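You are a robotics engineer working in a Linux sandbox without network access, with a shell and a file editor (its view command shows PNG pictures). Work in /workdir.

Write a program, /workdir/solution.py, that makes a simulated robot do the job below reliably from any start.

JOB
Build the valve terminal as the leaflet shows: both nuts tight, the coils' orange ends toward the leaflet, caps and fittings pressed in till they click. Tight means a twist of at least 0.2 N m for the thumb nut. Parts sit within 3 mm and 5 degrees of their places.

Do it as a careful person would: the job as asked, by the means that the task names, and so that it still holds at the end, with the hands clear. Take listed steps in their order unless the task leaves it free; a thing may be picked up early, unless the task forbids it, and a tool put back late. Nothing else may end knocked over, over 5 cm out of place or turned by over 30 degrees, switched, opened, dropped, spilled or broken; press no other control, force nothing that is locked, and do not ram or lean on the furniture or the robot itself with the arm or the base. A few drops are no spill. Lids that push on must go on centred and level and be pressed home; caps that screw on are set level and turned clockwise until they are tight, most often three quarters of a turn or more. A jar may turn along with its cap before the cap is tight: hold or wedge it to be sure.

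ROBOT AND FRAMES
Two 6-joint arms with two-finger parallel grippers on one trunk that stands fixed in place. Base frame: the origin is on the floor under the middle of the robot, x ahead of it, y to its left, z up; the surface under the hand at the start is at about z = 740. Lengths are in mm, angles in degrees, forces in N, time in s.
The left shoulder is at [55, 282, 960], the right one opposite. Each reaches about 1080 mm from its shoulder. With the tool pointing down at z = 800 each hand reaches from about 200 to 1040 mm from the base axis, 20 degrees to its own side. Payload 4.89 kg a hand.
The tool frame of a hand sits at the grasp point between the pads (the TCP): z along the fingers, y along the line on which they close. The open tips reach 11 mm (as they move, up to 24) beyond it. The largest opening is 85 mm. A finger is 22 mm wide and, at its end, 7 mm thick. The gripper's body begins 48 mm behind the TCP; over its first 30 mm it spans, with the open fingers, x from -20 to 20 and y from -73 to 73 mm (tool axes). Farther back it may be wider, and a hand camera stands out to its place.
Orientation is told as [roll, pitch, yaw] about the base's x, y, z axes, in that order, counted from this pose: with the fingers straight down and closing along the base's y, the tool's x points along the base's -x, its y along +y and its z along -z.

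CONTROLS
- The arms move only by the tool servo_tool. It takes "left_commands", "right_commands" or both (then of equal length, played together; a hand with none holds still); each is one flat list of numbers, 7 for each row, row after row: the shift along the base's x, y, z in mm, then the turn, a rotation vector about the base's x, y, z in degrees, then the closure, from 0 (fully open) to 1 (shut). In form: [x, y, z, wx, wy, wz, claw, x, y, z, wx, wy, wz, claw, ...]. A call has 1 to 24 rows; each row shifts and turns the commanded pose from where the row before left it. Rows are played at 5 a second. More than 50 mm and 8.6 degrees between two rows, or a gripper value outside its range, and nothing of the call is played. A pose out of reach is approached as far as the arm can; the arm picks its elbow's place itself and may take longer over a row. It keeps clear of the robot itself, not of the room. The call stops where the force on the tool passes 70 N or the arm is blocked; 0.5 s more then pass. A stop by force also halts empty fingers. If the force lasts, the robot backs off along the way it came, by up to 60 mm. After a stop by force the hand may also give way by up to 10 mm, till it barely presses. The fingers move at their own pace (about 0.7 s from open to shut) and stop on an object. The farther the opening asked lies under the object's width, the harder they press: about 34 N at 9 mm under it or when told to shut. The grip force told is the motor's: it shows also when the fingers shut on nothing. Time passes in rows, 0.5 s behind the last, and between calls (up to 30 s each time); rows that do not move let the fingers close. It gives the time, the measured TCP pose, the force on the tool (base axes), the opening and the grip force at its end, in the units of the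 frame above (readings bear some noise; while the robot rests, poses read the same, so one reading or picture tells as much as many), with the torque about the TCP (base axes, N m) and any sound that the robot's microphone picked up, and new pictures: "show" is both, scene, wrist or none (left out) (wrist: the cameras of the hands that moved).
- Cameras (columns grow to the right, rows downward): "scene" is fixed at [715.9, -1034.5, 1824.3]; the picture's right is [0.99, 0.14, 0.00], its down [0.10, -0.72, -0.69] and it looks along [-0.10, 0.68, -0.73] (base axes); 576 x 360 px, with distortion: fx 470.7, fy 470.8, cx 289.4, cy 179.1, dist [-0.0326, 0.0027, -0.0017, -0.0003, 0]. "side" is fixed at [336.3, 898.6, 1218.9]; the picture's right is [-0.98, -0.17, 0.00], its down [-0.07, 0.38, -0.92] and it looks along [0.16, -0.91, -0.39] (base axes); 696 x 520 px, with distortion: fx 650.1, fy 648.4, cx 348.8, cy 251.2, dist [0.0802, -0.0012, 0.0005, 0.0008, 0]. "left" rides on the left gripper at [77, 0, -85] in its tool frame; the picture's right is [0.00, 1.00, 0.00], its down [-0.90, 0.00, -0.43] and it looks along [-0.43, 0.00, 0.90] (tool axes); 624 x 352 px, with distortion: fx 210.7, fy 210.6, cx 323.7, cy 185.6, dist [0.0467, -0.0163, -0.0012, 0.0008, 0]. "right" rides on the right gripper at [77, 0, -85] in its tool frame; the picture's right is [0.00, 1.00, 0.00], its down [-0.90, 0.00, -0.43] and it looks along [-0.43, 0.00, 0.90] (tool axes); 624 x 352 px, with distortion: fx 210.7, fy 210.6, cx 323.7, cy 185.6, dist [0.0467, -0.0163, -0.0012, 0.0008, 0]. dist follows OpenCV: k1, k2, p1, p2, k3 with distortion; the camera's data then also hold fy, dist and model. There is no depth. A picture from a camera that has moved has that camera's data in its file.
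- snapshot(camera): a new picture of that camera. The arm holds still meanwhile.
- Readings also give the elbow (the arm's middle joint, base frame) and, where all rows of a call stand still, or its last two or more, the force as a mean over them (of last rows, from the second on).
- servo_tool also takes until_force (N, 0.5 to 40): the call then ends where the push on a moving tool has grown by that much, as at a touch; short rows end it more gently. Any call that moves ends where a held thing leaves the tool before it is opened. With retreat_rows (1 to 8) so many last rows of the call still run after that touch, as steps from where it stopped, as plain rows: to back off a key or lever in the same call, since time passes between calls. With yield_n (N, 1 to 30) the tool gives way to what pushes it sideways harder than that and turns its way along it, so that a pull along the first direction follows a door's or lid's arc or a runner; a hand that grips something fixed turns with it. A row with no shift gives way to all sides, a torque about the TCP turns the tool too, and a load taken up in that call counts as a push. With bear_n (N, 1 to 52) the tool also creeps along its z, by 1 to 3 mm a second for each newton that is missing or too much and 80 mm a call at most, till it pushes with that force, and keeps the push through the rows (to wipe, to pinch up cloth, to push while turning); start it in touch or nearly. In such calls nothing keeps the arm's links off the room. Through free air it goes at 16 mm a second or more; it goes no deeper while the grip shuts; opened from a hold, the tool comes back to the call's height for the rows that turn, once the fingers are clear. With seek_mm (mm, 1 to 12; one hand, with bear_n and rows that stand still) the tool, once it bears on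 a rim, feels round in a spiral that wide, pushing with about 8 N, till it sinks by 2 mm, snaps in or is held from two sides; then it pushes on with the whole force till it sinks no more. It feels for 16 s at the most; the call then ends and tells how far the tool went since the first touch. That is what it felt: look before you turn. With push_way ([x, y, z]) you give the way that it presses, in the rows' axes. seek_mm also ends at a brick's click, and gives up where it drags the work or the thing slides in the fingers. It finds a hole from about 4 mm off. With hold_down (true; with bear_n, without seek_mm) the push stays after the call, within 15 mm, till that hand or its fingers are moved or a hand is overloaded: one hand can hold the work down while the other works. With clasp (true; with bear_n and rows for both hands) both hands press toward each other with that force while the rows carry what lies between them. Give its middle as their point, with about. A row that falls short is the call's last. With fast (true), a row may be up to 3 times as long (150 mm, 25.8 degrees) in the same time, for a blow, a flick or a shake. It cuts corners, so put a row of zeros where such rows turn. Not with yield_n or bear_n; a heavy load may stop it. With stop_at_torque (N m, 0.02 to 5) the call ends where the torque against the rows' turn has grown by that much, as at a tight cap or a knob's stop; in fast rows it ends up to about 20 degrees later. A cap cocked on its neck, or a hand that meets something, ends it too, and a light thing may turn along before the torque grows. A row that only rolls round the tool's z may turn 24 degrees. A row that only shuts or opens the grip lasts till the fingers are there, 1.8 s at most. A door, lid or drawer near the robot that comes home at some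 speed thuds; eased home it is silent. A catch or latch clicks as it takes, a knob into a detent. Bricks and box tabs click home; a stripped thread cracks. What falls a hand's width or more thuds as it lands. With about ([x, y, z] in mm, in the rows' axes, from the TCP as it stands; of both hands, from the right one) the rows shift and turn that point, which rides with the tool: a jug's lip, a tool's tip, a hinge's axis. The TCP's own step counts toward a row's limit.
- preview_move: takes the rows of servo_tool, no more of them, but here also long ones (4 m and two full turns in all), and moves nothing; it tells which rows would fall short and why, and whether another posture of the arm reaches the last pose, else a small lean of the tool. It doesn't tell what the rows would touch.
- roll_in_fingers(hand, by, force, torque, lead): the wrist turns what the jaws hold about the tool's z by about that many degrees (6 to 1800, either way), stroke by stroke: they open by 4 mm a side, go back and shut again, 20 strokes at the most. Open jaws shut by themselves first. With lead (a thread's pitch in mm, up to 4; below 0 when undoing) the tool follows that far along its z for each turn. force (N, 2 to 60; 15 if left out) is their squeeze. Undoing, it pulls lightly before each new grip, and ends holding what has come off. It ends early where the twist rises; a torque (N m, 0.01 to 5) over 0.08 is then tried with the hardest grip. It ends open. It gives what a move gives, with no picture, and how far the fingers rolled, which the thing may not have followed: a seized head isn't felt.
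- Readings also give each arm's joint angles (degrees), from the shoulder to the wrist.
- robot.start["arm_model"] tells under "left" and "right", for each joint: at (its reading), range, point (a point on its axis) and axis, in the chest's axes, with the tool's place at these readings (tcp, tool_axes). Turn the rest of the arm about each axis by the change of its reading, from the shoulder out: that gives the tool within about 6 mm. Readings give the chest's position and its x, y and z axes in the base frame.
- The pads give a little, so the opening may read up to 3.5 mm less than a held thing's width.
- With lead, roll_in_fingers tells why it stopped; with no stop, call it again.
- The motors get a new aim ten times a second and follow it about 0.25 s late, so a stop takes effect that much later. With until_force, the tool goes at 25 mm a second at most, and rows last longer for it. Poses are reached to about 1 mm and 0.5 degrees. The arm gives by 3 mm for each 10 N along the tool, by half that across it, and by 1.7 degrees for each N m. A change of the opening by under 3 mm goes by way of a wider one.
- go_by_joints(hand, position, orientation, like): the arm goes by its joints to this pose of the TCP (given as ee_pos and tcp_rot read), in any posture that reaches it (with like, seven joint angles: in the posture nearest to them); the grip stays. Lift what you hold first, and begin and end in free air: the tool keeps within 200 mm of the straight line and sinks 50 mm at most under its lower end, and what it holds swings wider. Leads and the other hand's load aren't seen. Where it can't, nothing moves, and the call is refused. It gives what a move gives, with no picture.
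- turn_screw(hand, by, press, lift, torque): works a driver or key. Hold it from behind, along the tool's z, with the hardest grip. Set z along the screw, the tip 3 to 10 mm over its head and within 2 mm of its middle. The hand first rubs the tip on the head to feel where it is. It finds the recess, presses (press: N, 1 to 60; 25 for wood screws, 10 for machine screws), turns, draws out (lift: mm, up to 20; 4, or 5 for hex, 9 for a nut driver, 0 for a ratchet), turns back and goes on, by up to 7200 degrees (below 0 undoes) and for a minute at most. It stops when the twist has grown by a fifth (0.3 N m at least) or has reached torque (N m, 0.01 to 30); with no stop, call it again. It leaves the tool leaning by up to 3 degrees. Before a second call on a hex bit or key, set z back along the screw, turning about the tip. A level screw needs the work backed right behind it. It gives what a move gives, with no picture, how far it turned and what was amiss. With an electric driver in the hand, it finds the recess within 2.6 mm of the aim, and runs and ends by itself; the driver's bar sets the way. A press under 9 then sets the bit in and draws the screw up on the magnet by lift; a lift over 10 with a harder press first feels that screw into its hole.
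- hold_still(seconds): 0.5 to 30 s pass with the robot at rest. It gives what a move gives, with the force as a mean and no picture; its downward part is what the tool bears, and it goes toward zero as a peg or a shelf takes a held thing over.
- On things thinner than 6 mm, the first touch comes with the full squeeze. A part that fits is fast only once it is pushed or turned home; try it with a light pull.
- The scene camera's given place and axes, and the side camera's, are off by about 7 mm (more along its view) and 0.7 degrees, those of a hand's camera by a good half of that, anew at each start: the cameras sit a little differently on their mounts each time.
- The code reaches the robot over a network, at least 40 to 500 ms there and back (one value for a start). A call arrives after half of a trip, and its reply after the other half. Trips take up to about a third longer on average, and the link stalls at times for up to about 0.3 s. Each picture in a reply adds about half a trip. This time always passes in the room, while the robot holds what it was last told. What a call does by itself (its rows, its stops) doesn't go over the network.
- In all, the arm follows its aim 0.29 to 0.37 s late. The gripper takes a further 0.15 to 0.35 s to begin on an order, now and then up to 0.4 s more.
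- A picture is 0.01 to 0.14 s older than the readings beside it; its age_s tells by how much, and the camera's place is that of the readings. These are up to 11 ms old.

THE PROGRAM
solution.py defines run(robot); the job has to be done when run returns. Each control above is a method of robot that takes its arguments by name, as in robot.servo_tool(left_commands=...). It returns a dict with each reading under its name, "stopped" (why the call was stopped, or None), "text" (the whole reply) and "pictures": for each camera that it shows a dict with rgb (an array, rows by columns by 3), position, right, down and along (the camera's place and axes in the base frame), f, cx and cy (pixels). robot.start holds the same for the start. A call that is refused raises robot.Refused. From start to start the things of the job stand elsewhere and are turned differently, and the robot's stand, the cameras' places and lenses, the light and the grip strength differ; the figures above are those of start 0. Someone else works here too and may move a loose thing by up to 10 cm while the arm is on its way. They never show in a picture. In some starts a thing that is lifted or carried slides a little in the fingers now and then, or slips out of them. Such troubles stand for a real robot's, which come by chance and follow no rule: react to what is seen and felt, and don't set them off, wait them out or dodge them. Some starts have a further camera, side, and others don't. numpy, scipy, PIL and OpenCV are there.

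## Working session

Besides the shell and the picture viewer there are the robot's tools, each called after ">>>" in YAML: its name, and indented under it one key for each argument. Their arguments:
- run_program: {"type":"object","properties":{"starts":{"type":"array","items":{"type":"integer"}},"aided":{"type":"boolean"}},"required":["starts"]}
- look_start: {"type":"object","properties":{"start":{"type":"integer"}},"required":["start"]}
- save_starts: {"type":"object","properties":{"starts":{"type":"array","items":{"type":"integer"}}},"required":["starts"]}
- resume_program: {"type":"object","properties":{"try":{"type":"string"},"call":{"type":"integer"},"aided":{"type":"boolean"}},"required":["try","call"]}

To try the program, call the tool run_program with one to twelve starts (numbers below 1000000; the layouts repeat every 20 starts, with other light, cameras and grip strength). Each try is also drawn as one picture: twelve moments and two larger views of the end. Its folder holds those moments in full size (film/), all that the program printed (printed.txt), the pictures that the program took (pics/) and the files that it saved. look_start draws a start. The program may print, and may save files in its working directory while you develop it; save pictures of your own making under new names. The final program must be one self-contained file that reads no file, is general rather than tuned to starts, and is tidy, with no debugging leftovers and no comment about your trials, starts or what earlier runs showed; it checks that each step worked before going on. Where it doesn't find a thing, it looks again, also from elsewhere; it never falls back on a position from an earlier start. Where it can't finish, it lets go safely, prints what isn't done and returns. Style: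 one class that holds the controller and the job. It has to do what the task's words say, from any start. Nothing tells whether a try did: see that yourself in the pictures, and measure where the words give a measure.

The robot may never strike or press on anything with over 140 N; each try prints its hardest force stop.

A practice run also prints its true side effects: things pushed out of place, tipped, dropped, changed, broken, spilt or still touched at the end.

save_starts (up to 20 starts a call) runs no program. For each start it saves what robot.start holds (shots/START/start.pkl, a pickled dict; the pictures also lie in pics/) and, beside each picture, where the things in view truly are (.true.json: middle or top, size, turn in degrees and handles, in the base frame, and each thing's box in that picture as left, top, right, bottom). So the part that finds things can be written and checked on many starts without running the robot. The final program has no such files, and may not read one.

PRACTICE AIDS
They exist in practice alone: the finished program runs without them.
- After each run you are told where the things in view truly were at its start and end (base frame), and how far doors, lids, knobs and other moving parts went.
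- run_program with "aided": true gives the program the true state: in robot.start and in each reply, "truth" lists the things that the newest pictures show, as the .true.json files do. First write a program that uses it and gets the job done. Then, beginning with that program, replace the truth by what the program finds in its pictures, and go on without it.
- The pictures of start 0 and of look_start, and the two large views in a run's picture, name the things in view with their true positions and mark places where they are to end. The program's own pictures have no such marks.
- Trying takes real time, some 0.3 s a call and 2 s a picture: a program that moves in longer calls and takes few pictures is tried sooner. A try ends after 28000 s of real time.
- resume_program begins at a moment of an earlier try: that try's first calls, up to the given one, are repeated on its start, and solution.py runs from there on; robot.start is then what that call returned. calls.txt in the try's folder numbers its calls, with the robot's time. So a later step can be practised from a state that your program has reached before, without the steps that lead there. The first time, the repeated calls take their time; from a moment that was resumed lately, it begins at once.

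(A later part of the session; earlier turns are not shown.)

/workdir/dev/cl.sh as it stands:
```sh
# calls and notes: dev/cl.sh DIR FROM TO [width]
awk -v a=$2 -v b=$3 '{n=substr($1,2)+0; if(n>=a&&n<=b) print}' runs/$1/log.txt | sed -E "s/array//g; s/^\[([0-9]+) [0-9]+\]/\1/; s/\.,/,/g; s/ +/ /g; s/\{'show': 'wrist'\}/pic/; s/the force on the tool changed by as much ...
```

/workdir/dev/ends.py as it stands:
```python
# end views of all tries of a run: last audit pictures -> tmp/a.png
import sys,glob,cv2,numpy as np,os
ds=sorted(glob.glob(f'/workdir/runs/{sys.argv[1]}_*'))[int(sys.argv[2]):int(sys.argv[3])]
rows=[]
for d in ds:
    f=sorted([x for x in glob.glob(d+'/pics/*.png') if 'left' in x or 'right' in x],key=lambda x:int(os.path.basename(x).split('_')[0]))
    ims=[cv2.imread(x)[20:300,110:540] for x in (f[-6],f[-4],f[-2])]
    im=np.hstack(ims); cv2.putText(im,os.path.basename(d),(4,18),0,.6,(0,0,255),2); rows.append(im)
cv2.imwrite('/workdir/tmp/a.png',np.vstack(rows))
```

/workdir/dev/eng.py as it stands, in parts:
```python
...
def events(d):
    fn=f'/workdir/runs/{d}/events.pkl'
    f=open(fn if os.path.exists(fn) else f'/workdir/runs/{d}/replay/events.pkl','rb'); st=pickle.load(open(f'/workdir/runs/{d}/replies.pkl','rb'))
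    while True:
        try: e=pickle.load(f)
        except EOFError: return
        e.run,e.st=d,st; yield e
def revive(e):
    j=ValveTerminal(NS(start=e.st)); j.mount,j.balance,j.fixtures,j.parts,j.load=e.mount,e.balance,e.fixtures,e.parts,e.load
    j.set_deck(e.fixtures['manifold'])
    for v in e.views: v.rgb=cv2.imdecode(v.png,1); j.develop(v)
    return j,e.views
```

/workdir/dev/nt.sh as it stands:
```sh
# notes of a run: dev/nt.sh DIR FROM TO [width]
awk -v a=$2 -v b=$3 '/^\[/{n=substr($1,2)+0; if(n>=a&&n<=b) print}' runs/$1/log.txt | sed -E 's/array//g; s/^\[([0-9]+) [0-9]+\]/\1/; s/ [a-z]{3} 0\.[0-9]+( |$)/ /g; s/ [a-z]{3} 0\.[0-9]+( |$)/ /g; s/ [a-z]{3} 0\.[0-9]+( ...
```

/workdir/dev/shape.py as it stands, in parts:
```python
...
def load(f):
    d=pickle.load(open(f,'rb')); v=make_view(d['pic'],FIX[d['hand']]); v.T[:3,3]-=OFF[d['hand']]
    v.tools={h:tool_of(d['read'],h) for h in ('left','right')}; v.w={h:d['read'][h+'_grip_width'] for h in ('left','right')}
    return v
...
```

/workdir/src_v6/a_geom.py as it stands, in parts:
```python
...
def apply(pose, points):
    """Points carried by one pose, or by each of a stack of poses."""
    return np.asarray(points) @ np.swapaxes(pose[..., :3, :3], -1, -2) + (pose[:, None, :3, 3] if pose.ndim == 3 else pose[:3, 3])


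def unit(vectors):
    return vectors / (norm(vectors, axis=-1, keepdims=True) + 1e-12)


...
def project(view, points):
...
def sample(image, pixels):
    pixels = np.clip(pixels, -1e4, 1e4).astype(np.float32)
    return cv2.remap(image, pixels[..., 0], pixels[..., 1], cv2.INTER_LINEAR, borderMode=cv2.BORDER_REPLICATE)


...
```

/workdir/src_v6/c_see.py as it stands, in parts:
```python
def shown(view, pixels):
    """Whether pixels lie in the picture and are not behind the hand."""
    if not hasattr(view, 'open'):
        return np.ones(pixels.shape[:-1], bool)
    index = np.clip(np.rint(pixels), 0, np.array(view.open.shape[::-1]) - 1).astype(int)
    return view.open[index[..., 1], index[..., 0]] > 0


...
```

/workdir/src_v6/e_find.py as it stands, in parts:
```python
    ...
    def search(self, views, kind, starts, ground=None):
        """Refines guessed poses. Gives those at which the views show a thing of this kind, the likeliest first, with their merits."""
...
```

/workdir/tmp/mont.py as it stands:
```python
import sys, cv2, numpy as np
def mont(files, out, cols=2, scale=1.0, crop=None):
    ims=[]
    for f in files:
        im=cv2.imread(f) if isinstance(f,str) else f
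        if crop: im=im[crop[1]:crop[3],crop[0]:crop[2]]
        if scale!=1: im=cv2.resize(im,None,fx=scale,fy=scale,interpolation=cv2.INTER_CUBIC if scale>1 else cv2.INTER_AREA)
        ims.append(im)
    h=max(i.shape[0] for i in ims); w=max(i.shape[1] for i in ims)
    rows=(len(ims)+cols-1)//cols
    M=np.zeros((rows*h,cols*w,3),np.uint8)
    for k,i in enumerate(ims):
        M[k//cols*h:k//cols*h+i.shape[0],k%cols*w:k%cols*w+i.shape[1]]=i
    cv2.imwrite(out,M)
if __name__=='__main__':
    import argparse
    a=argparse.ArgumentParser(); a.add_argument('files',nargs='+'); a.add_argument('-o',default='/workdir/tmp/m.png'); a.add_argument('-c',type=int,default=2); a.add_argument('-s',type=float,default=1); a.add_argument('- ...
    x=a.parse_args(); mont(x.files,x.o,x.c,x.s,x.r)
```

View /workdir/tmp/a.png

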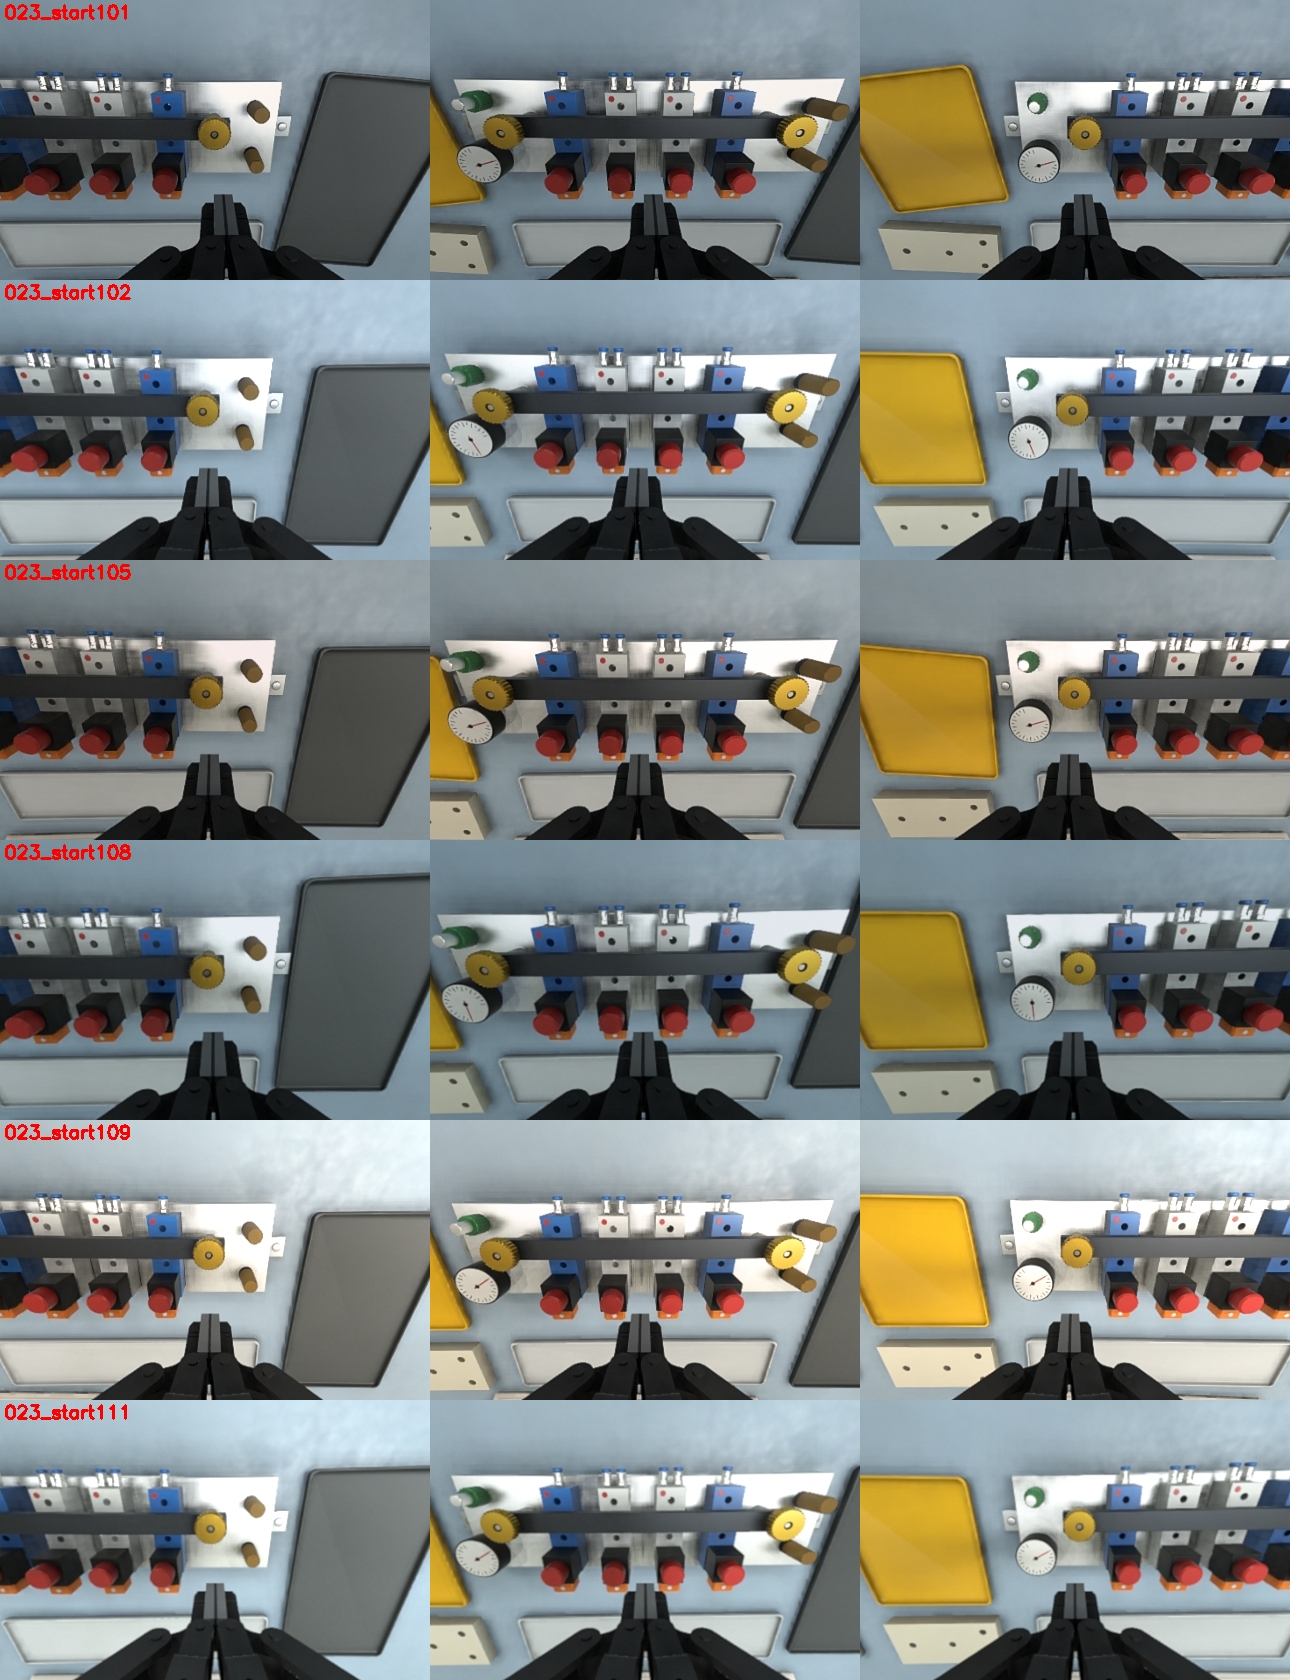

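```bash
cd /workdir; python3 dev/ends.py 023 6 12; grep -H "plan gauge" runs/023*/log.txt | sed -E 's/array//g; s/ +/ /g; s/runs.023_//; s/.log.txt//' | cut -c1-150; bash dev/nt.sh 023_start117 430 744 170 | grep -v ease; bash dev/nt.sh 023_start112 0 744 170 | grep -B4 -A3 PRINT
```

```text
start101:[373 1300] plan gauge ('right', 1.6, ([ 719., -414., 793.]), ([ 0., 0., -36.]), ([ -0., -0., -30.]), 55)
start102:[415 1464] plan gauge ('right', 3.0, ([ 890., -516., 789.]), ([ -0., 0., -87.]), ([ 0., -0., 105.]), 55)
start105:[389 1146] plan gauge ('right', 2.0, ([ 837., -418., 793.]), ([ 0., 0., -32.]), ([ -0., -0., -30.]), 55)
start108:[428 1158] plan gauge ('right', 3.5, ([ 415., -403., 788.]), ([ 0., -0., -80.]), ([ -0., -0., 105.]), 55)
start109:[408 1200] plan gauge ('right', 2.2, ([ 681., -349., 794.]), ([ 0., -0., -89.]), ([ -0., -0., -15.]), 55)
start111:[397 1314] plan gauge ('right', 5.6, ([1018., -325., 796.]), ([ -2., -15., -9.]), ([ -4., -14., -15.]), 55)
start112:[578 2085] plan gauge ('right', 1.9, ([ 765., -410., 792.]), ([ 0., 0., -33.]), ([ -0., -0., -30.]), 55)
start113:[467 1496] plan gauge ('right', 2.5, ([ 469., -385., 788.]), ([ 0., -0., -94.]), ([ 0., -0., 105.]), 55)
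start115:[414 1402] plan gauge None
start115:[440 1445] plan gauge ('right', 11.2, ([422., 9., 771.]), ([-40., 21., 62.]), ([ 43., -12., 75.]), 55)
start117:[686 2442] plan gauge ('right', 2.1, ([ 819., -427., 789.]), ([-0., 0., 27.]), ([ -0., -0., -30.]), 55)
start118:[422 1411] plan gauge ('right', 2.4, ([ 853., -336., 788.]), ([ 0., -0., 74.]), ([ 0., -0., -60.]), 55)
start119:[387 1360] plan gauge ('right', 4.8, ([ 963., -392., 797.]), ([ 11., -10., 46.]), ([-15., -0., -90.]), 55)
434 gripped silencer 15.3 15.5
437 in hand silencer 0.81 0.81 [-0.6 0.1 -0. ] 0.0
442 lowered silencer 0.8 heard: snap
445 inspect silencer [ 0.78 1.81 -0.67]
445 plan silencer ('right', 3.4, ([ 929, -381, 795.]), ([ 0, -0, 27.]), ([ -0, -0, 105.]), 29)
446 confirm silencer 0.71 0.6 [0.2 0.2 0. ]
450 gripped silencer 15.4 15.5
452 PRINT Trouble: the silencer slipped out of the fingers.
489 survey [ 598.05 -110.21 763.87] sil 0.75(696,-212,747 t90) 
489 plan silencer None
489 drag silencer right [-13. -23. 0.] 18.8
490 confirm silencer 0.67 0.52 [-0. 0.1 0. ]
500 plan silencer None
502 confirm silencer 0.74 0.63 [-0.2 0.3 0. ]
507 gripped silencer 14.9 15.5
509 PRINT Trouble: the silencer slipped out of the fingers.
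546 survey [ 598.05 -110.21 763.87] sil 0.79(685,-262,747 t90) 
546 plan silencer ('right', 22.7, ([ 699, -218, 768.]), ([-43, 13, 74.]), ([-23, -39, -30.]), 21)
548 confirm silencer 0.83 0.68 [-0.2 0.2 0. ]
549 confirm silencer 0.67 0.54 [-0.1 -0.2 0. ]
557 gripped silencer 15.6 15.5
559 in hand silencer 0.69 0.69 [0.7 0.1 0. ] 0.1
569 plan silencer ('left', 12.0, ([458, 16, 766.]), ([-39, 23, 60.]), ([-39, -22, -60.]), 31)
571 confirm silencer 0.74 0.62 [0.1 0.7 0. ]
576 gripped silencer 14.7 15.5
578 PRINT Trouble: the silencer slipped out of the fingers.
616 survey [ 598.05 -110.21 763.87] sil 0.77(475,-11,747 t90) 
616 plan silencer None
617 confirm silencer 0.75 0.6 [0.1 0.1 0. ]
621 gripped silencer 15.7 15.5
623 in hand silencer 0.69 0.69 [0.1 0.2 0. ] 0.1
632 plan silencer ('left', 12.0, ([457, 17, 766.]), ([-39, 23, 60.]), ([-39, -22, -60.]), 31)
634 confirm silencer 0.81 0.63 [0. 0.4 0. ]
639 gripped silencer 14.2 15.5
642 in hand silencer 0.58 0.6 [-2.4 -0.1 5.3] 5.0
645 lowered silencer 14.1 
650 lowered silencer 13.5 
654 lowered silencer 14.1 
659 lowered silencer 0.3 heard: snap
661 in hand silencer 0.76 0.76 [-0.1 -0.1 -0. ] 0.0
668 lowered silencer 14.1 
674 lowered silencer 14.1 
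678 lowered silencer 14.3 
683 lowered silencer 0.6 heard: snap
686 inspect silencer [ 0.7 1.03 -0.03]
686 plan gauge ('right', 2.1, ([ 819, -427, 789.]), ([-0, 0, 27.]), ([ -0, -0, -30.]), 55)
688 confirm gauge 0.56 0.57 [ 0.1 0.1 -0. ]
691 gripped gauge 39.5 39.5
693 in hand gauge 0.64 0.64 [-0.5 0.1 -0.1] 0.0
699 lowered gauge 0.8 heard: snap
702 inspect gauge [0.56 0.13 0.87]
702 plan green fitting ('right', 2.1, ([ 619, -518, 784.]), ([ -0, -0, -30.]), ([-0, -0, 45.]), 32)
703 confirm green fitting 0.68 0.66 [0. 0.3 0. ]
710 gripped green fitting 17.5 17.3
712 in hand green fitting 0.62 0.62 [-0.1 0.2 0. ] -0.0
722 lowered green fitting 10.0 
723 sought green fitting [0.5 0.7] heard: snap
726 inspect green fitting [0.48 1.04 0.43]
732 inspect blue valve [ 0.18 -0.16 0.2 ]
732 inspect white valve [0.43 0.22 0.19]
732 inspect white valve [0.36 0.31 0.1 ]
732 inspect blue valve [ 0.27 0.15 -0.08]
732 inspect bar [ 0.7 -1.1 0.04]
732 inspect nut [ 0.75 -0.01 -1.53]
732 inspect nut [ 0.68 0.49 -1. ]
732 inspect coil [ 0.67 -0.39 -0.33]
732 inspect coil [ 0.7 -0.18 0.05]
732 inspect coil [ 0.72 -0.03 4.32]
742 inspect coil [ 0.69 -0.05 0.48]
742 inspect cap [ 0.79 0.07 -0.09]
742 inspect cap [0.73 0.2 0.6 ]
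742 inspect cap [0.75 0.48 2.15]
742 inspect cap [0.75 0.23 3. ]
742 inspect silencer [ 0.69 1.25 -2.26]
742 inspect silencer [ 0.53 1.28 -2.25]
742 inspect gauge [0.52 1.25 1.97]
742 inspect green fitting [0.54 0.66 0.86]
744 PRINT The valve terminal is built.
103 inspect blue valve [ 0.8 -0.31 -0.37]
103 plan bar None
103 drag bar right [7. 4. 0.] 6.1
105 confirm 0.48 [-1.1 -0.9 -0.2]
111 PRINT Trouble: the bar is not under the fingers.
144 survey [598.08 -59.74 763.69] cap 0.79 sil 0.71(501,-237,747 t90) 
144 plan bar ('right', 6.0, ([ 687, -118, 769.]), ([-0, 0, 92.]), ([-0, -0, 90.]), 28)
146 confirm 0.81 [-0.2 -0.1 0. ]
--
168 pushed bar -0.2 
169 plan nut ('right', 3.1, ([ 523, -124, 770.]), ([ 0, -0, 10.]), ([-0, -0, 30.]), 38)
170 confirm 0.71 [-0.2 -0.1 0. ]
174 gripped 25.2
175 PRINT Trouble: the nut could not be taken.
208 survey [598.08 -59.74 763.69] cap 0.75 sil 0.73(501,-236,747 t90) 
208 plan nut ('right', 2.7, ([436, -81, 770.]), ([ 0, -0, 32.]), ([-0, -0, 30.]), 40)
209 confirm 0.72 [ 0.2 -0.1 0. ]
--
509 plan silencer None
510 confirm silencer 0.71 0.57 [0.3 0.8 0. ]
518 gripped silencer 15.7 15.5
518 ease [0. 0. 0.]
520 PRINT Trouble: the silencer slipped out of the fingers.
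553 survey [598.08 -59.74 763.69] sil 0.69(429,-42,747 t90) 
553 plan silencer ('left', 15.7, ([460, -9, 766.]), ([-34, 30, 48.]), ([-23, -39, -30.]), 23)
555 confirm silencer 0.76 0.64 [0.4 0.4 0. ]
--
624 inspect silencer [ 0.57 1.4 -0.43]
624 inspect silencer [0.43 1.51 1.69]
624 inspect gauge [0.57 1.06 1.53]
624 inspect green fitting [0.55 0.44 0.76]
626 PRINT The valve terminal is built.
```

View /workdir/tmp/a.png

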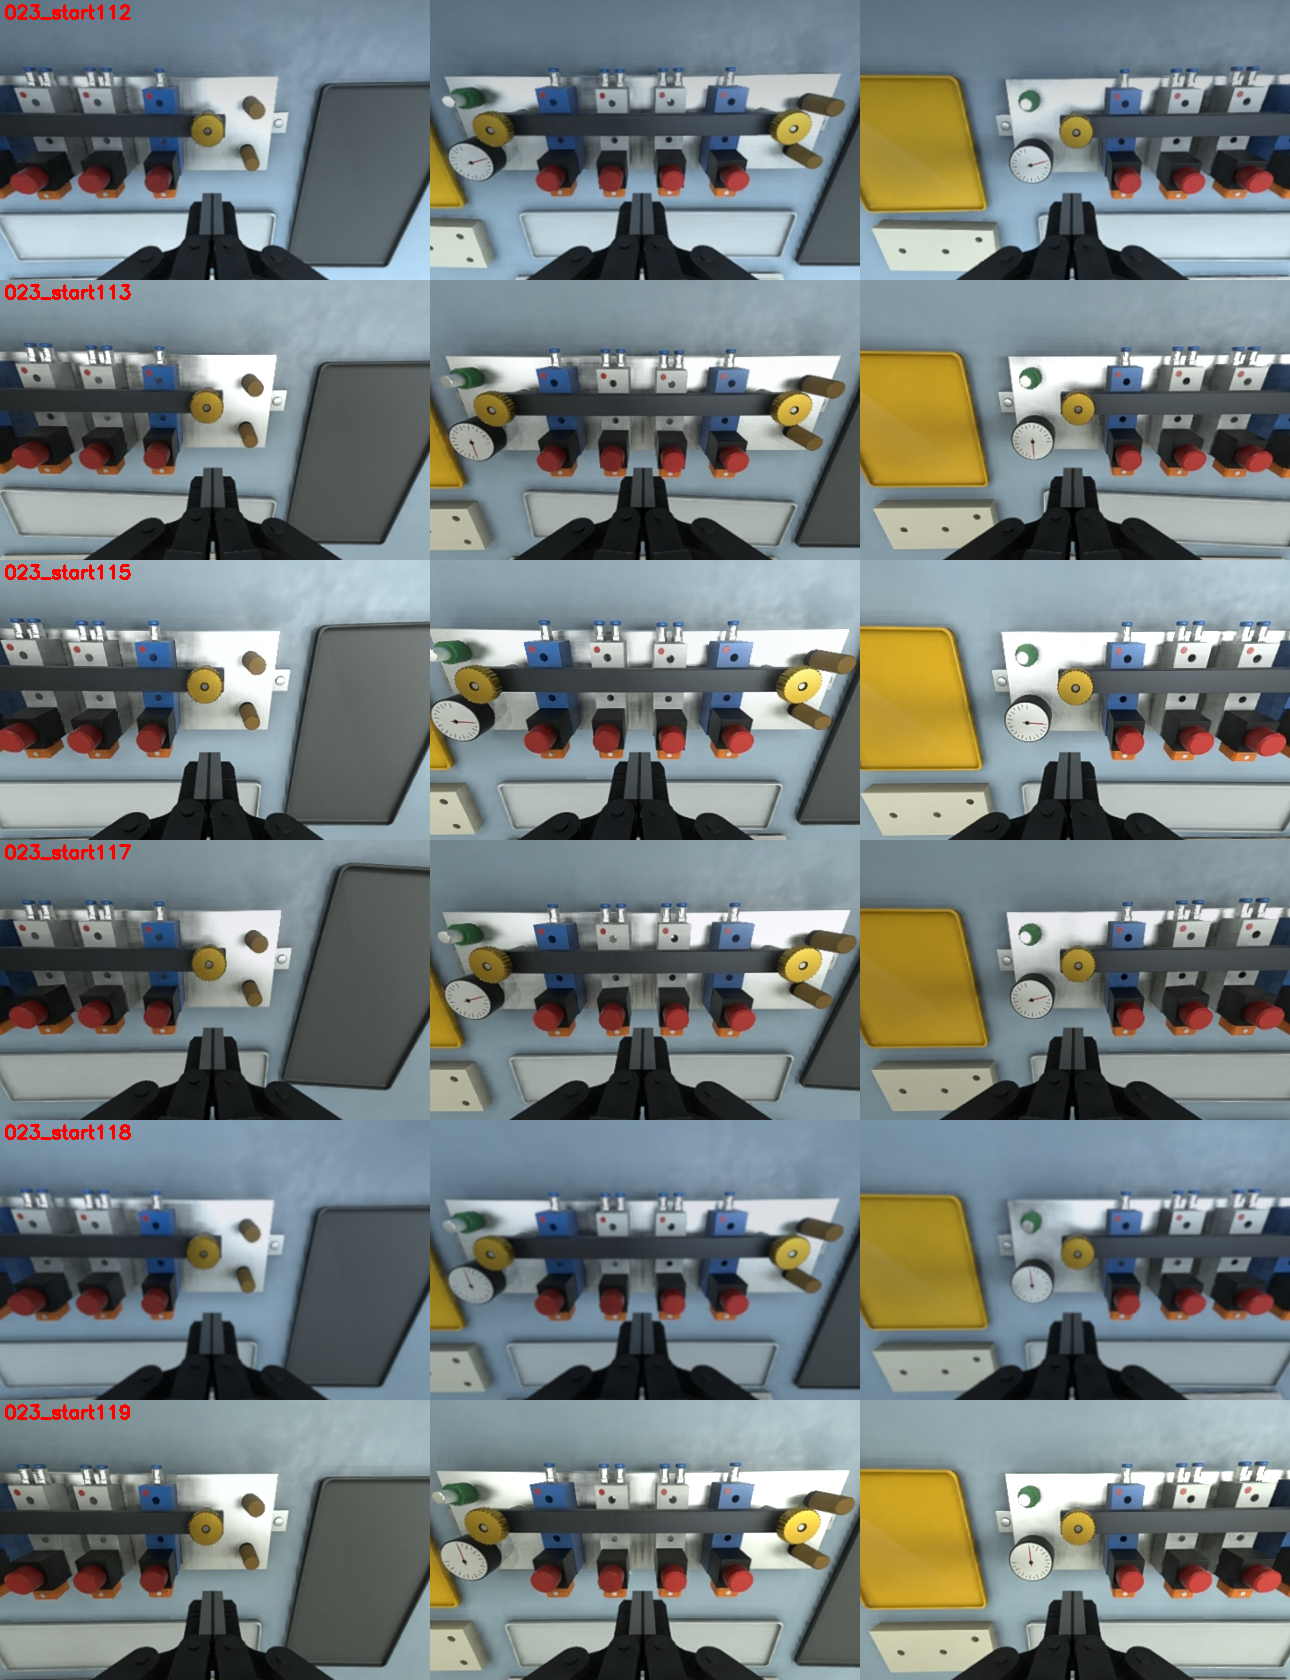

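```bash
cd /workdir; bash dev/cl.sh 023_start117 642 686 190 | cut -c1-170 | sed -n '1,3p;16,28p;44,52p'; ls tmp/*.png | head -50; ls dev; ls runs | head -30
```

```text
 #642 2313s l servo 3 pic [564.7, 61.6, 827.1] [0.3, -45.0, -60.3] F [0.3, 0.4, -0.2] w 14.2 
642 in hand silencer 0.58 0.6 [-2.4 -0.1 5.3] 5.0
 #643 2315s l servo 2 [561.7, 67.4, 821.1] [-0.4, -49.8, -59.8] F [0.4, -0.2, -0.2] w 14.2 
 #654 2330s l servo 9 {uf4} [560.7, 69.1, 816.7] [0.2, -50.4, -60.3] F [-0.2, -0.1, 0.8] w 14.2 ["stopped in row 5 (left hand): touch
654 lowered silencer 14.1 
 #655 2332s l servo 1 [560.6, 69.1, 821.2] [0.2, -50.3, -60.3] F [0.5, 0.3, -1.1] w 14.2 
 #656 2333s l servo 2 [562.6, 66.3, 822.4] [0.3, -49.8, -60.4] F [-0.7, 0.5, -0.6] w 14.2 
 #657 2334s l servo 2 [562.9, 65.2, 821.3] [-0.6, -50.2, -59.2] F [0.3, 0.2, 0.8] w 14.2 
 #658 2336s l servo 2 [563.0, 65.0, 821.3] [0.1, -50.3, -60.2] F [0.1, 0.4, 0.1] w 14.2 
 #659 2339s l servo 9 {uf4} [564.0, 63.4, 803.1] [0.3, -49.9, -60.4] F [2.0, -3.7, -1.6] w 14.2 ['heard: snap', "stopped in row 9 (left hand): touch
659 lowered silencer 0.3 heard: snap
 #660 2341s l servo 5 [563.1, 65.0, 827.1] [0.3, -49.8, -60.4] F [-0.5, 0.6, -0.6] w 14.2 ['heard: pop']
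 #661 2343s l servo 5 pic [562.4, 67.1, 827.2] [-0.6, -50.2, -59.7] F [0.6, 0.3, -0.1] w 14.2 
661 in hand silencer 0.76 0.76 [-0.1 -0.1 -0. ] 0.0
 #662 2344s l servo 2 [561.8, 68.1, 823.1] [0.4, -49.8, -59.9] F [0.8, -0.8, -0.5] w 14.2 
 #663 2346s l servo 2 [560.8, 67.7, 822.0] [0.2, -50.3, -60.3] F [-0.4, -1.1, 0.1] w 14.2 
 #677 2365s l servo 2 [560.8, 68.9, 821.7] [0.2, -50.3, -60.3] F [0.6, 0.5, -0.3] w 14.2 
 #678 2366s l servo 9 {uf4} [560.5, 68.9, 816.9] [0.2, -50.3, -60.3] F [0.5, -1.2, 1.2] w 14.2 ["stopped in row 4 (left hand): touch
678 lowered silencer 14.3 
 #679 2368s l servo 1 [560.5, 68.8, 821.0] [0.3, -50.3, -60.3] F [-0.5, 1.3, -2.0] w 14.2 
 #680 2369s l servo 2 [562.7, 66.2, 821.9] [0.2, -50.3, -60.3] F [-0.5, 0.2, 0.1] w 14.2 
 #681 2370s l servo 2 [562.7, 66.1, 822.0] [-0.3, -49.7, -59.9] F [-0.4, 0.7, -0.6] w 14.2 
 #682 2372s l servo 2 [563.0, 65.1, 821.0] [0.2, -50.3, -60.3] F [0.8, -0.5, -0.4] w 14.2 
 #683 2374s l servo 9 {uf4} [563.9, 64.1, 803.3] [-0.1, -49.9, -60.0] F [0.3, -3.5, -2.1] w 14.2 ['heard: snap', "stopped in row 9 (left hand): touch
683 lowered silencer 0.6 heard: snap
tmp/a.png
tmp/b.png
tmp/f_022_start31_203.png
tmp/f_022_start60_167.png
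tmp/f_022_start62_219.png
tmp/f_022_start68_173.png
base.py
build.py
cal0.py
cal1.py
cl.sh
det.sh
ends.py
eng.py
exp.py
grips.py
hook.py
lg.sh
nt.sh
replay.py
rolls.py
shape.py
short.py
stat.py
sub.py
survey_prog.py
t1.py
t10.py
t11.py
t12.py
t13.py
t14.py
t15.py
t16.py
t17.py
t18.py
t19.py
t2.py
t20.py
t21.py
t22.py
t23.py
t24.py
t25.py
t3.py
t4.py
t5.py
t6.py
t7.py
t8.py
t9.py
vis.py
x1.py
x2.py
x3.py
002_start8
003_start0
004_start0
005_start0
006_start0
007_start0
008_start0
009_start0
010_start0
010_start1
010_start2
011_start1
011_start10
011_start12
011_start13
011_start14
011_start17
011_start19
011_start2
011_start6
011_start9
012_start0
012_start3
012_start4
012_start5
013_start1
013_start11
013_start12
013_start13
013_start17
```

```bash
cd /workdir; cat > tmp/x.py <<'E'
exec(open('dev/eng.py').read())
S=4; u,v=np.meshgrid(np.arange(210,-210,-1/S),np.arange(294,0,-1/S)); d=unit(np.array([142,0,257.]))
P=v[...,None]*d+u[...,None]*np.array([0,1.,0])
best=[]
for run in ['023_start101','023_start105','023_start109','023_start112']:
    e=next(e for e in events(run) if e.tag=='find_parts'); j,V=revive(e); T=j.fixtures['leaflet']
    W=apply(T,P.reshape(-1,3)).reshape(P.shape)
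    for i,x in enumerate(V):
        px=project(x,W); ok=shown(x,px).mean(); best.append((ok*norm(px[600,850]-px[640,850])*norm(px[600,850]-px[600,890]),run,i,sample(x.image,px)))
best.sort(key=lambda b:-b[0]); print([b[:3] for b in best[:4]])
cv2.imwrite('tmp/a.png',np.clip(best[0][3][:,:,::-1]*1.2,0,255)[::2,::2])
E
python3 tmp/x.py; ls runs/00[2-5]*/ | head -60
```

```text
[(4544.513307898773, '023_start109', 2), (1580.752376237545, '023_start109', 1), (1115.0177371004334, '023_start112', 2), (893.7921126610918, '023_start105', 2)]
runs/002_start8/:
pics

runs/003_start0/:
calls.txt
film.png
printed.txt
solution.py

runs/004_start0/:
calls.txt
film.png
printed.txt
solution.py
v001_right_cal.pkl
v002_right_cal.pkl
v003_right_cal.pkl
v004_right_cal.pkl
v005_right_cal.pkl
v006_right_cal.pkl
v007_right_cal.pkl
v008_right_cal.pkl
v009_right_cal.pkl
v010_right_cal.pkl
v011_left_cal.pkl
v012_left_cal.pkl
v013_left_cal.pkl
v014_left_cal.pkl
v015_left_cal.pkl
v016_left_cal.pkl
v017_left_cal.pkl
v018_left_cal.pkl
v019_left_cal.pkl
v020_left_cal.pkl
v021_right_leaf.pkl
v022_right_leaf.pkl

runs/005_start0/:
calls.txt
film.png
printed.txt
solution.py
v001_right_wvalve_pre.pkl
v002_right_wvalve_held.pkl
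v003_left_wvalve_side.pkl
v004_left_wvalve_front.pkl
v005_left_wvalve_under.pkl
v006_left_open_front.pkl[ WARN:0@30.506] global loadsave.cpp:1063 imwrite_ Unsupported depth image for selected encoder is fallbacked to CV_8U.
```

View /workdir/tmp/a.png

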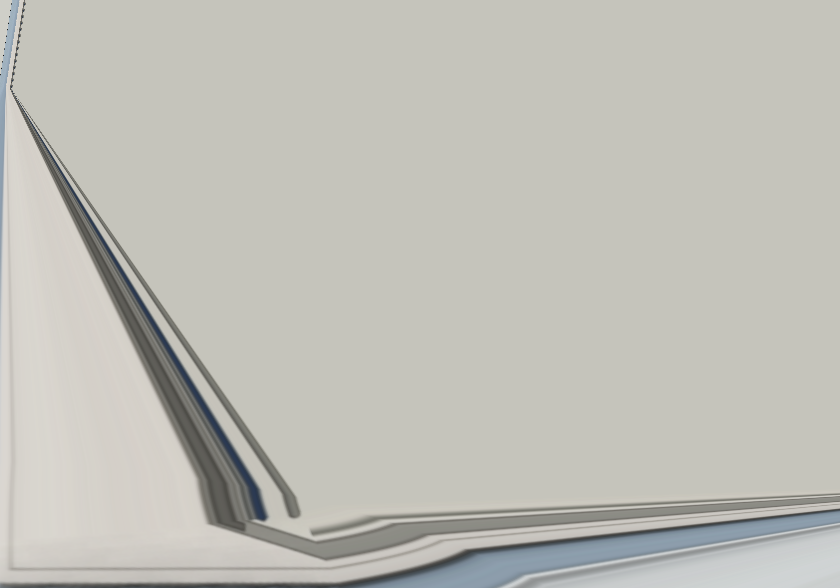

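```bash
cd /workdir; ls runs/*/*leaf* runs/002_start8/pics; python3 - <<'E'
import pickle,glob,cv2,numpy as np
ims=[]
for f in sorted(glob.glob('runs/004*/*leaf*.pkl')):
    d=pickle.load(open(f,'rb')); p=d['pic'] if 'pic' in d else d
    ims.append(cv2.resize(p['rgb'][:,:,::-1],None,fx=2,fy=2,interpolation=cv2.INTER_CUBIC))
cv2.imwrite('tmp/a.png',np.vstack(ims))
E
```

```text
runs/004_start0/v021_right_leaf.pkl
runs/004_start0/v022_right_leaf.pkl

runs/002_start8/pics:
000_scene.png
```

View /workdir/tmp/a.png

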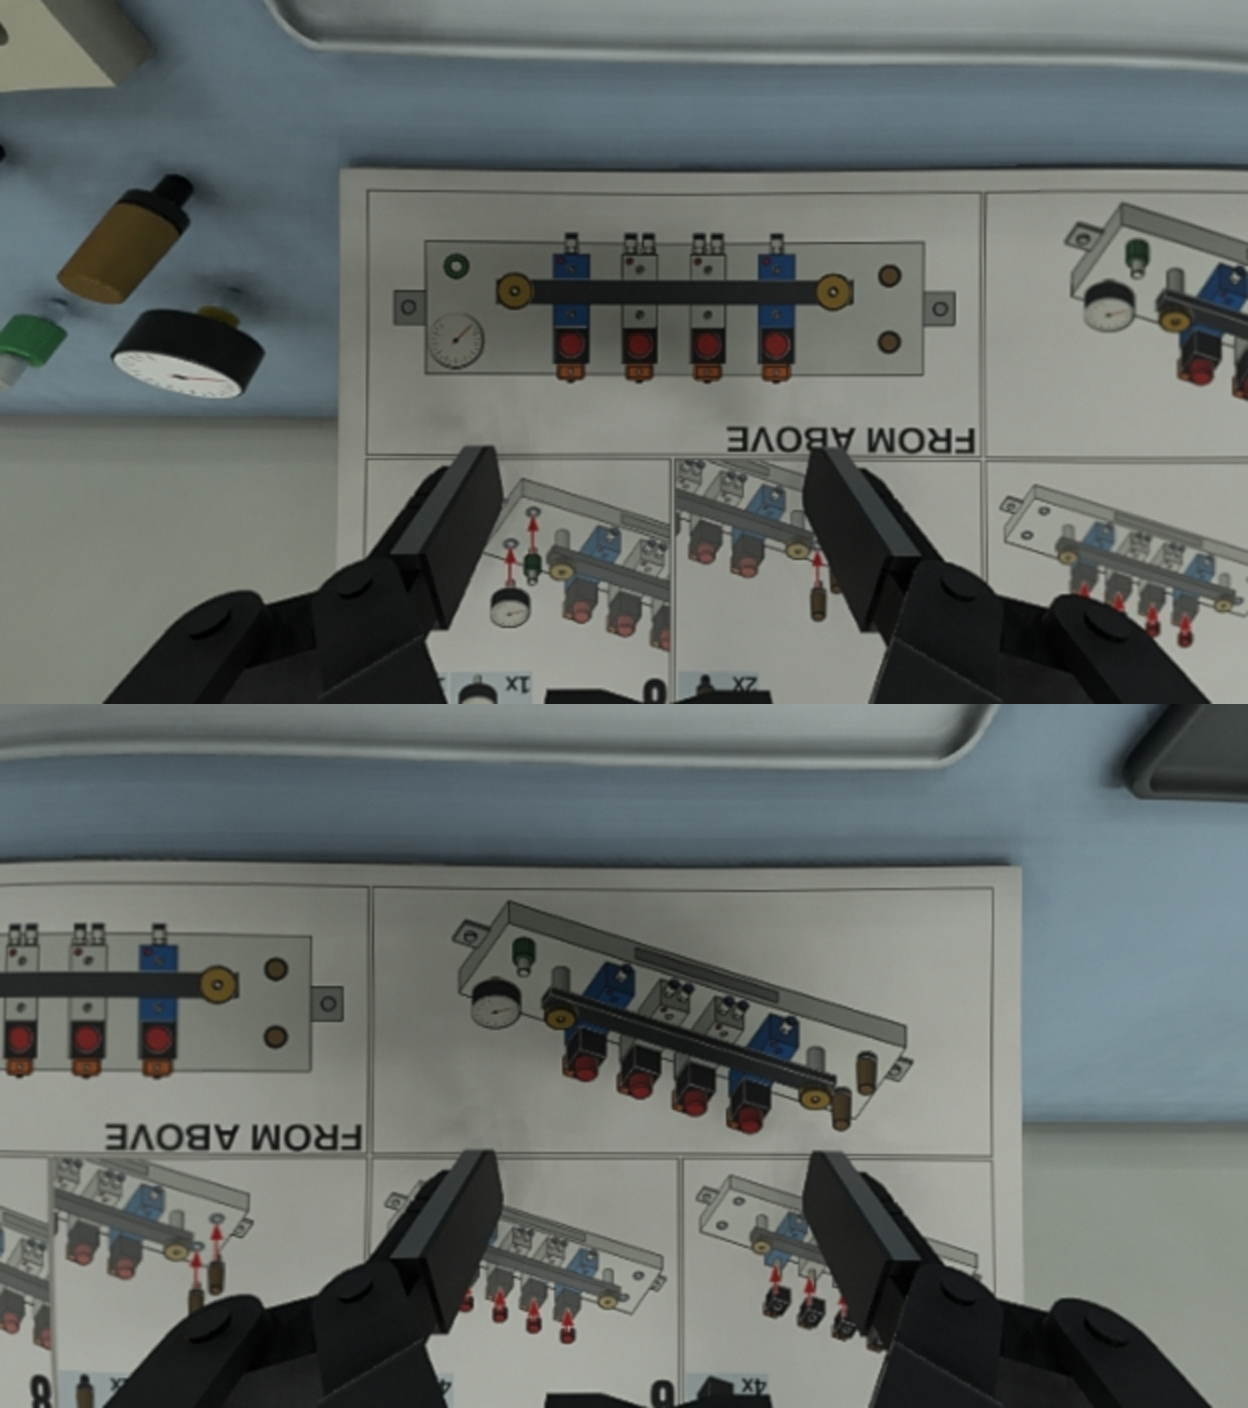

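```bash
cd /workdir; cat > dev/twists.py <<'E'
import pickle,glob,sys,re,numpy as np
for d in sorted(glob.glob(f'/workdir/runs/{sys.argv[1]}_*')):
    f=open(d+'/replies.pkl','rb'); pickle.load(f); out=[]; rest=[]
    while True:
        try: name,kw,r=pickle.load(f)
        except EOFError: break
        h=kw.get('hand') or ('left' if 'left_commands' in kw else 'right'); c=kw.get(h+'_commands',[])
        if name=='roll_in_fingers':
            m=re.search(r'rolled[^0-9-]*(-?\d+)',r['text']); out.append('\n   roll %s %s: '%(m and m.group(1),'TORQUE' if 'rose to the torque' in r['text'] else 'slip' if 'slip' in r['text'] else ''))
        elif len(c)==7 and c[5]==-3.5: out.append('%d '%round(100*r[h+'_torque'][2])); g=r[h+'_finger_force']
        elif name=='servo_tool' and r[h+'_grip_width']<1: rest.append(r[h+'_torque'][2])
    print(d[-3:],'grip',g,'rest %.3f+-%.3f'%(np.mean(rest),np.std(rest)),''.join(out))
E
python3 dev/twists.py 023
```

```text
101 grip 41.5 rest -0.001+-0.022 
   roll 1060 : 5 5 1 2 2 7 3 1 5 2 3 
   roll 1060 : 7 11 10 16 13 14 19 26 29 31 42 
   roll 1050 : 4 3 0 5 1 2 4 4 5 1 0 
   roll 1050 : 2 2 4 1 7 3 6 4 14 9 18 
   roll 8 TORQUE: 
102 grip 26.8 rest -0.003+-0.017 
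   roll 1060 : 2 4 1 0 3 2 5 2 1 3 3 
   roll 1060 : 9 10 10 15 12 12 9 18 19 29 26 
   roll 1050 : 1 6 2 5 2 -2 2 4 5 5 8 
   roll 1050 : 0 1 3 3 7 9 5 6 10 16 12 
   roll 26 TORQUE: 
105 grip 34.8 rest -0.002+-0.021 
   roll 1050 : 3 2 5 0 -1 2 1 3 3 2 3 
   roll 1050 : 5 6 2 5 6 7 7 9 10 13 10 
   roll 8 TORQUE: 
   roll 1060 : 7 3 4 5 3 8 1 3 2 3 5 
   roll 1060 : 12 9 14 17 15 24 17 20 13 15 28 
108 grip 25.7 rest -0.010+-0.018 
   roll 1050 : 4 2 8 2 5 2 0 3 0 4 3 
   roll 1050 : 3 8 1 2 5 2 6 6 0 4 9 
   roll 427 TORQUE: 
   roll 1040 : 4 3 4 4 4 2 -1 2 -1 0 3 
   roll 1040 : 3 5 0 -2 2 -2 1 4 4 4 6 
   roll 786 : 3 14 27 24 15 17 14 11 5 -2 10 
109 grip 25.7 rest -0.000+-0.021 
   roll 1060 : 5 2 1 5 2 2 4 3 0 2 5 
   roll 1060 : 4 7 6 14 15 22 22 29 35 
   roll 1050 : 2 2 3 2 3 5 3 4 5 2 3 
   roll 1050 : 3 7 2 6 0 4 4 9 10 9 11 
   roll 313 : 20 21 18 17 12 8 4 8 22 25 26 
111 grip 39.8 rest 0.000+-0.018 
   roll 1050 : 4 2 4 3 0 3 7 -1 3 2 2 
   roll 1050 : 2 4 2 6 2 -1 4 7 11 13 12 
   roll 19 TORQUE: 
   roll 1050 : 2 7 2 3 3 4 6 3 2 -1 7 
   roll 1050 : 1 5 5 5 6 6 7 10 11 18 25 
112 grip 41.1 rest 0.000+-0.020 
   roll 1050 : 3 6 3 3 4 4 3 4 3 2 1 
   roll 1050 : 5 0 1 4 4 3 7 6 3 12 14 
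   roll 17 TORQUE: 
   roll 1040 : 2 4 1 0 2 3 -1 1 3 4 3 
   roll 1040 : 4 5 4 8 4 6 2 0 6 8 6 
   roll 17 TORQUE: 
113 grip 37.1 rest -0.000+-0.020 
   roll 1050 : -3 -2 6 3 3 5 6 4 1 3 3 
   roll 1050 : 1 4 3 -3 3 3 3 5 8 12 14 
   roll 26 TORQUE: 
   roll 1060 : 3 6 -1 1 1 3 3 5 2 4 -1 
   roll 1060 : 11 11 11 21 25 20 36 
115 grip 21.3 rest 0.001+-0.017 
   roll 1060 : 4 3 2 1 7 6 3 1 6 4 -3 
   roll 1060 : 5 10 2 8 9 12 17 20 22 21 23 
   roll 880 : 7 25 26 16 17 15 9 7 2 11 20 
   roll 1050 : 4 5 2 2 4 6 8 0 1 7 3 
   roll 1050 : -1 -1 3 4 5 6 8 10 17 20 27 
117 grip 41.8 rest -0.000+-0.019 
   roll 1050 : 3 2 0 2 4 -2 2 0 2 -1 3 
   roll 1050 : 8 4 3 7 8 7 2 2 14 14 19 
   roll 9 TORQUE: 
   roll 1040 : 4 1 -1 4 6 1 3 5 6 6 2 
   roll 1040 : 4 4 2 3 3 1 4 2 4 5 5 
   roll 10 TORQUE: 
118 grip 36.3 rest -0.001+-0.021 
   roll 1060 : 4 5 1 7 2 4 2 5 2 1 -1 
   roll 1060 : 6 7 10 16 14 26 30 28 29 27 17 
   roll 1060 : 4 4 3 4 4 2 1 4 3 2 4 
   roll 1060 : 9 8 8 15 23 20 27 38 
119 grip 31.6 rest 0.000+-0.019 
   roll 1050 : 0 1 4 4 3 5 4 4 2 2 2 
   roll 1050 : 4 7 1 4 3 4 10 4 11 3 13 
   roll 8 TORQUE: 
   roll 1040 : 6 8 1 3 2 1 2 4 3 -3 5 
   roll 1040 : 2 2 5 0 2 2 1 5 5 6 4 
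   roll 18 TORQUE: 
```

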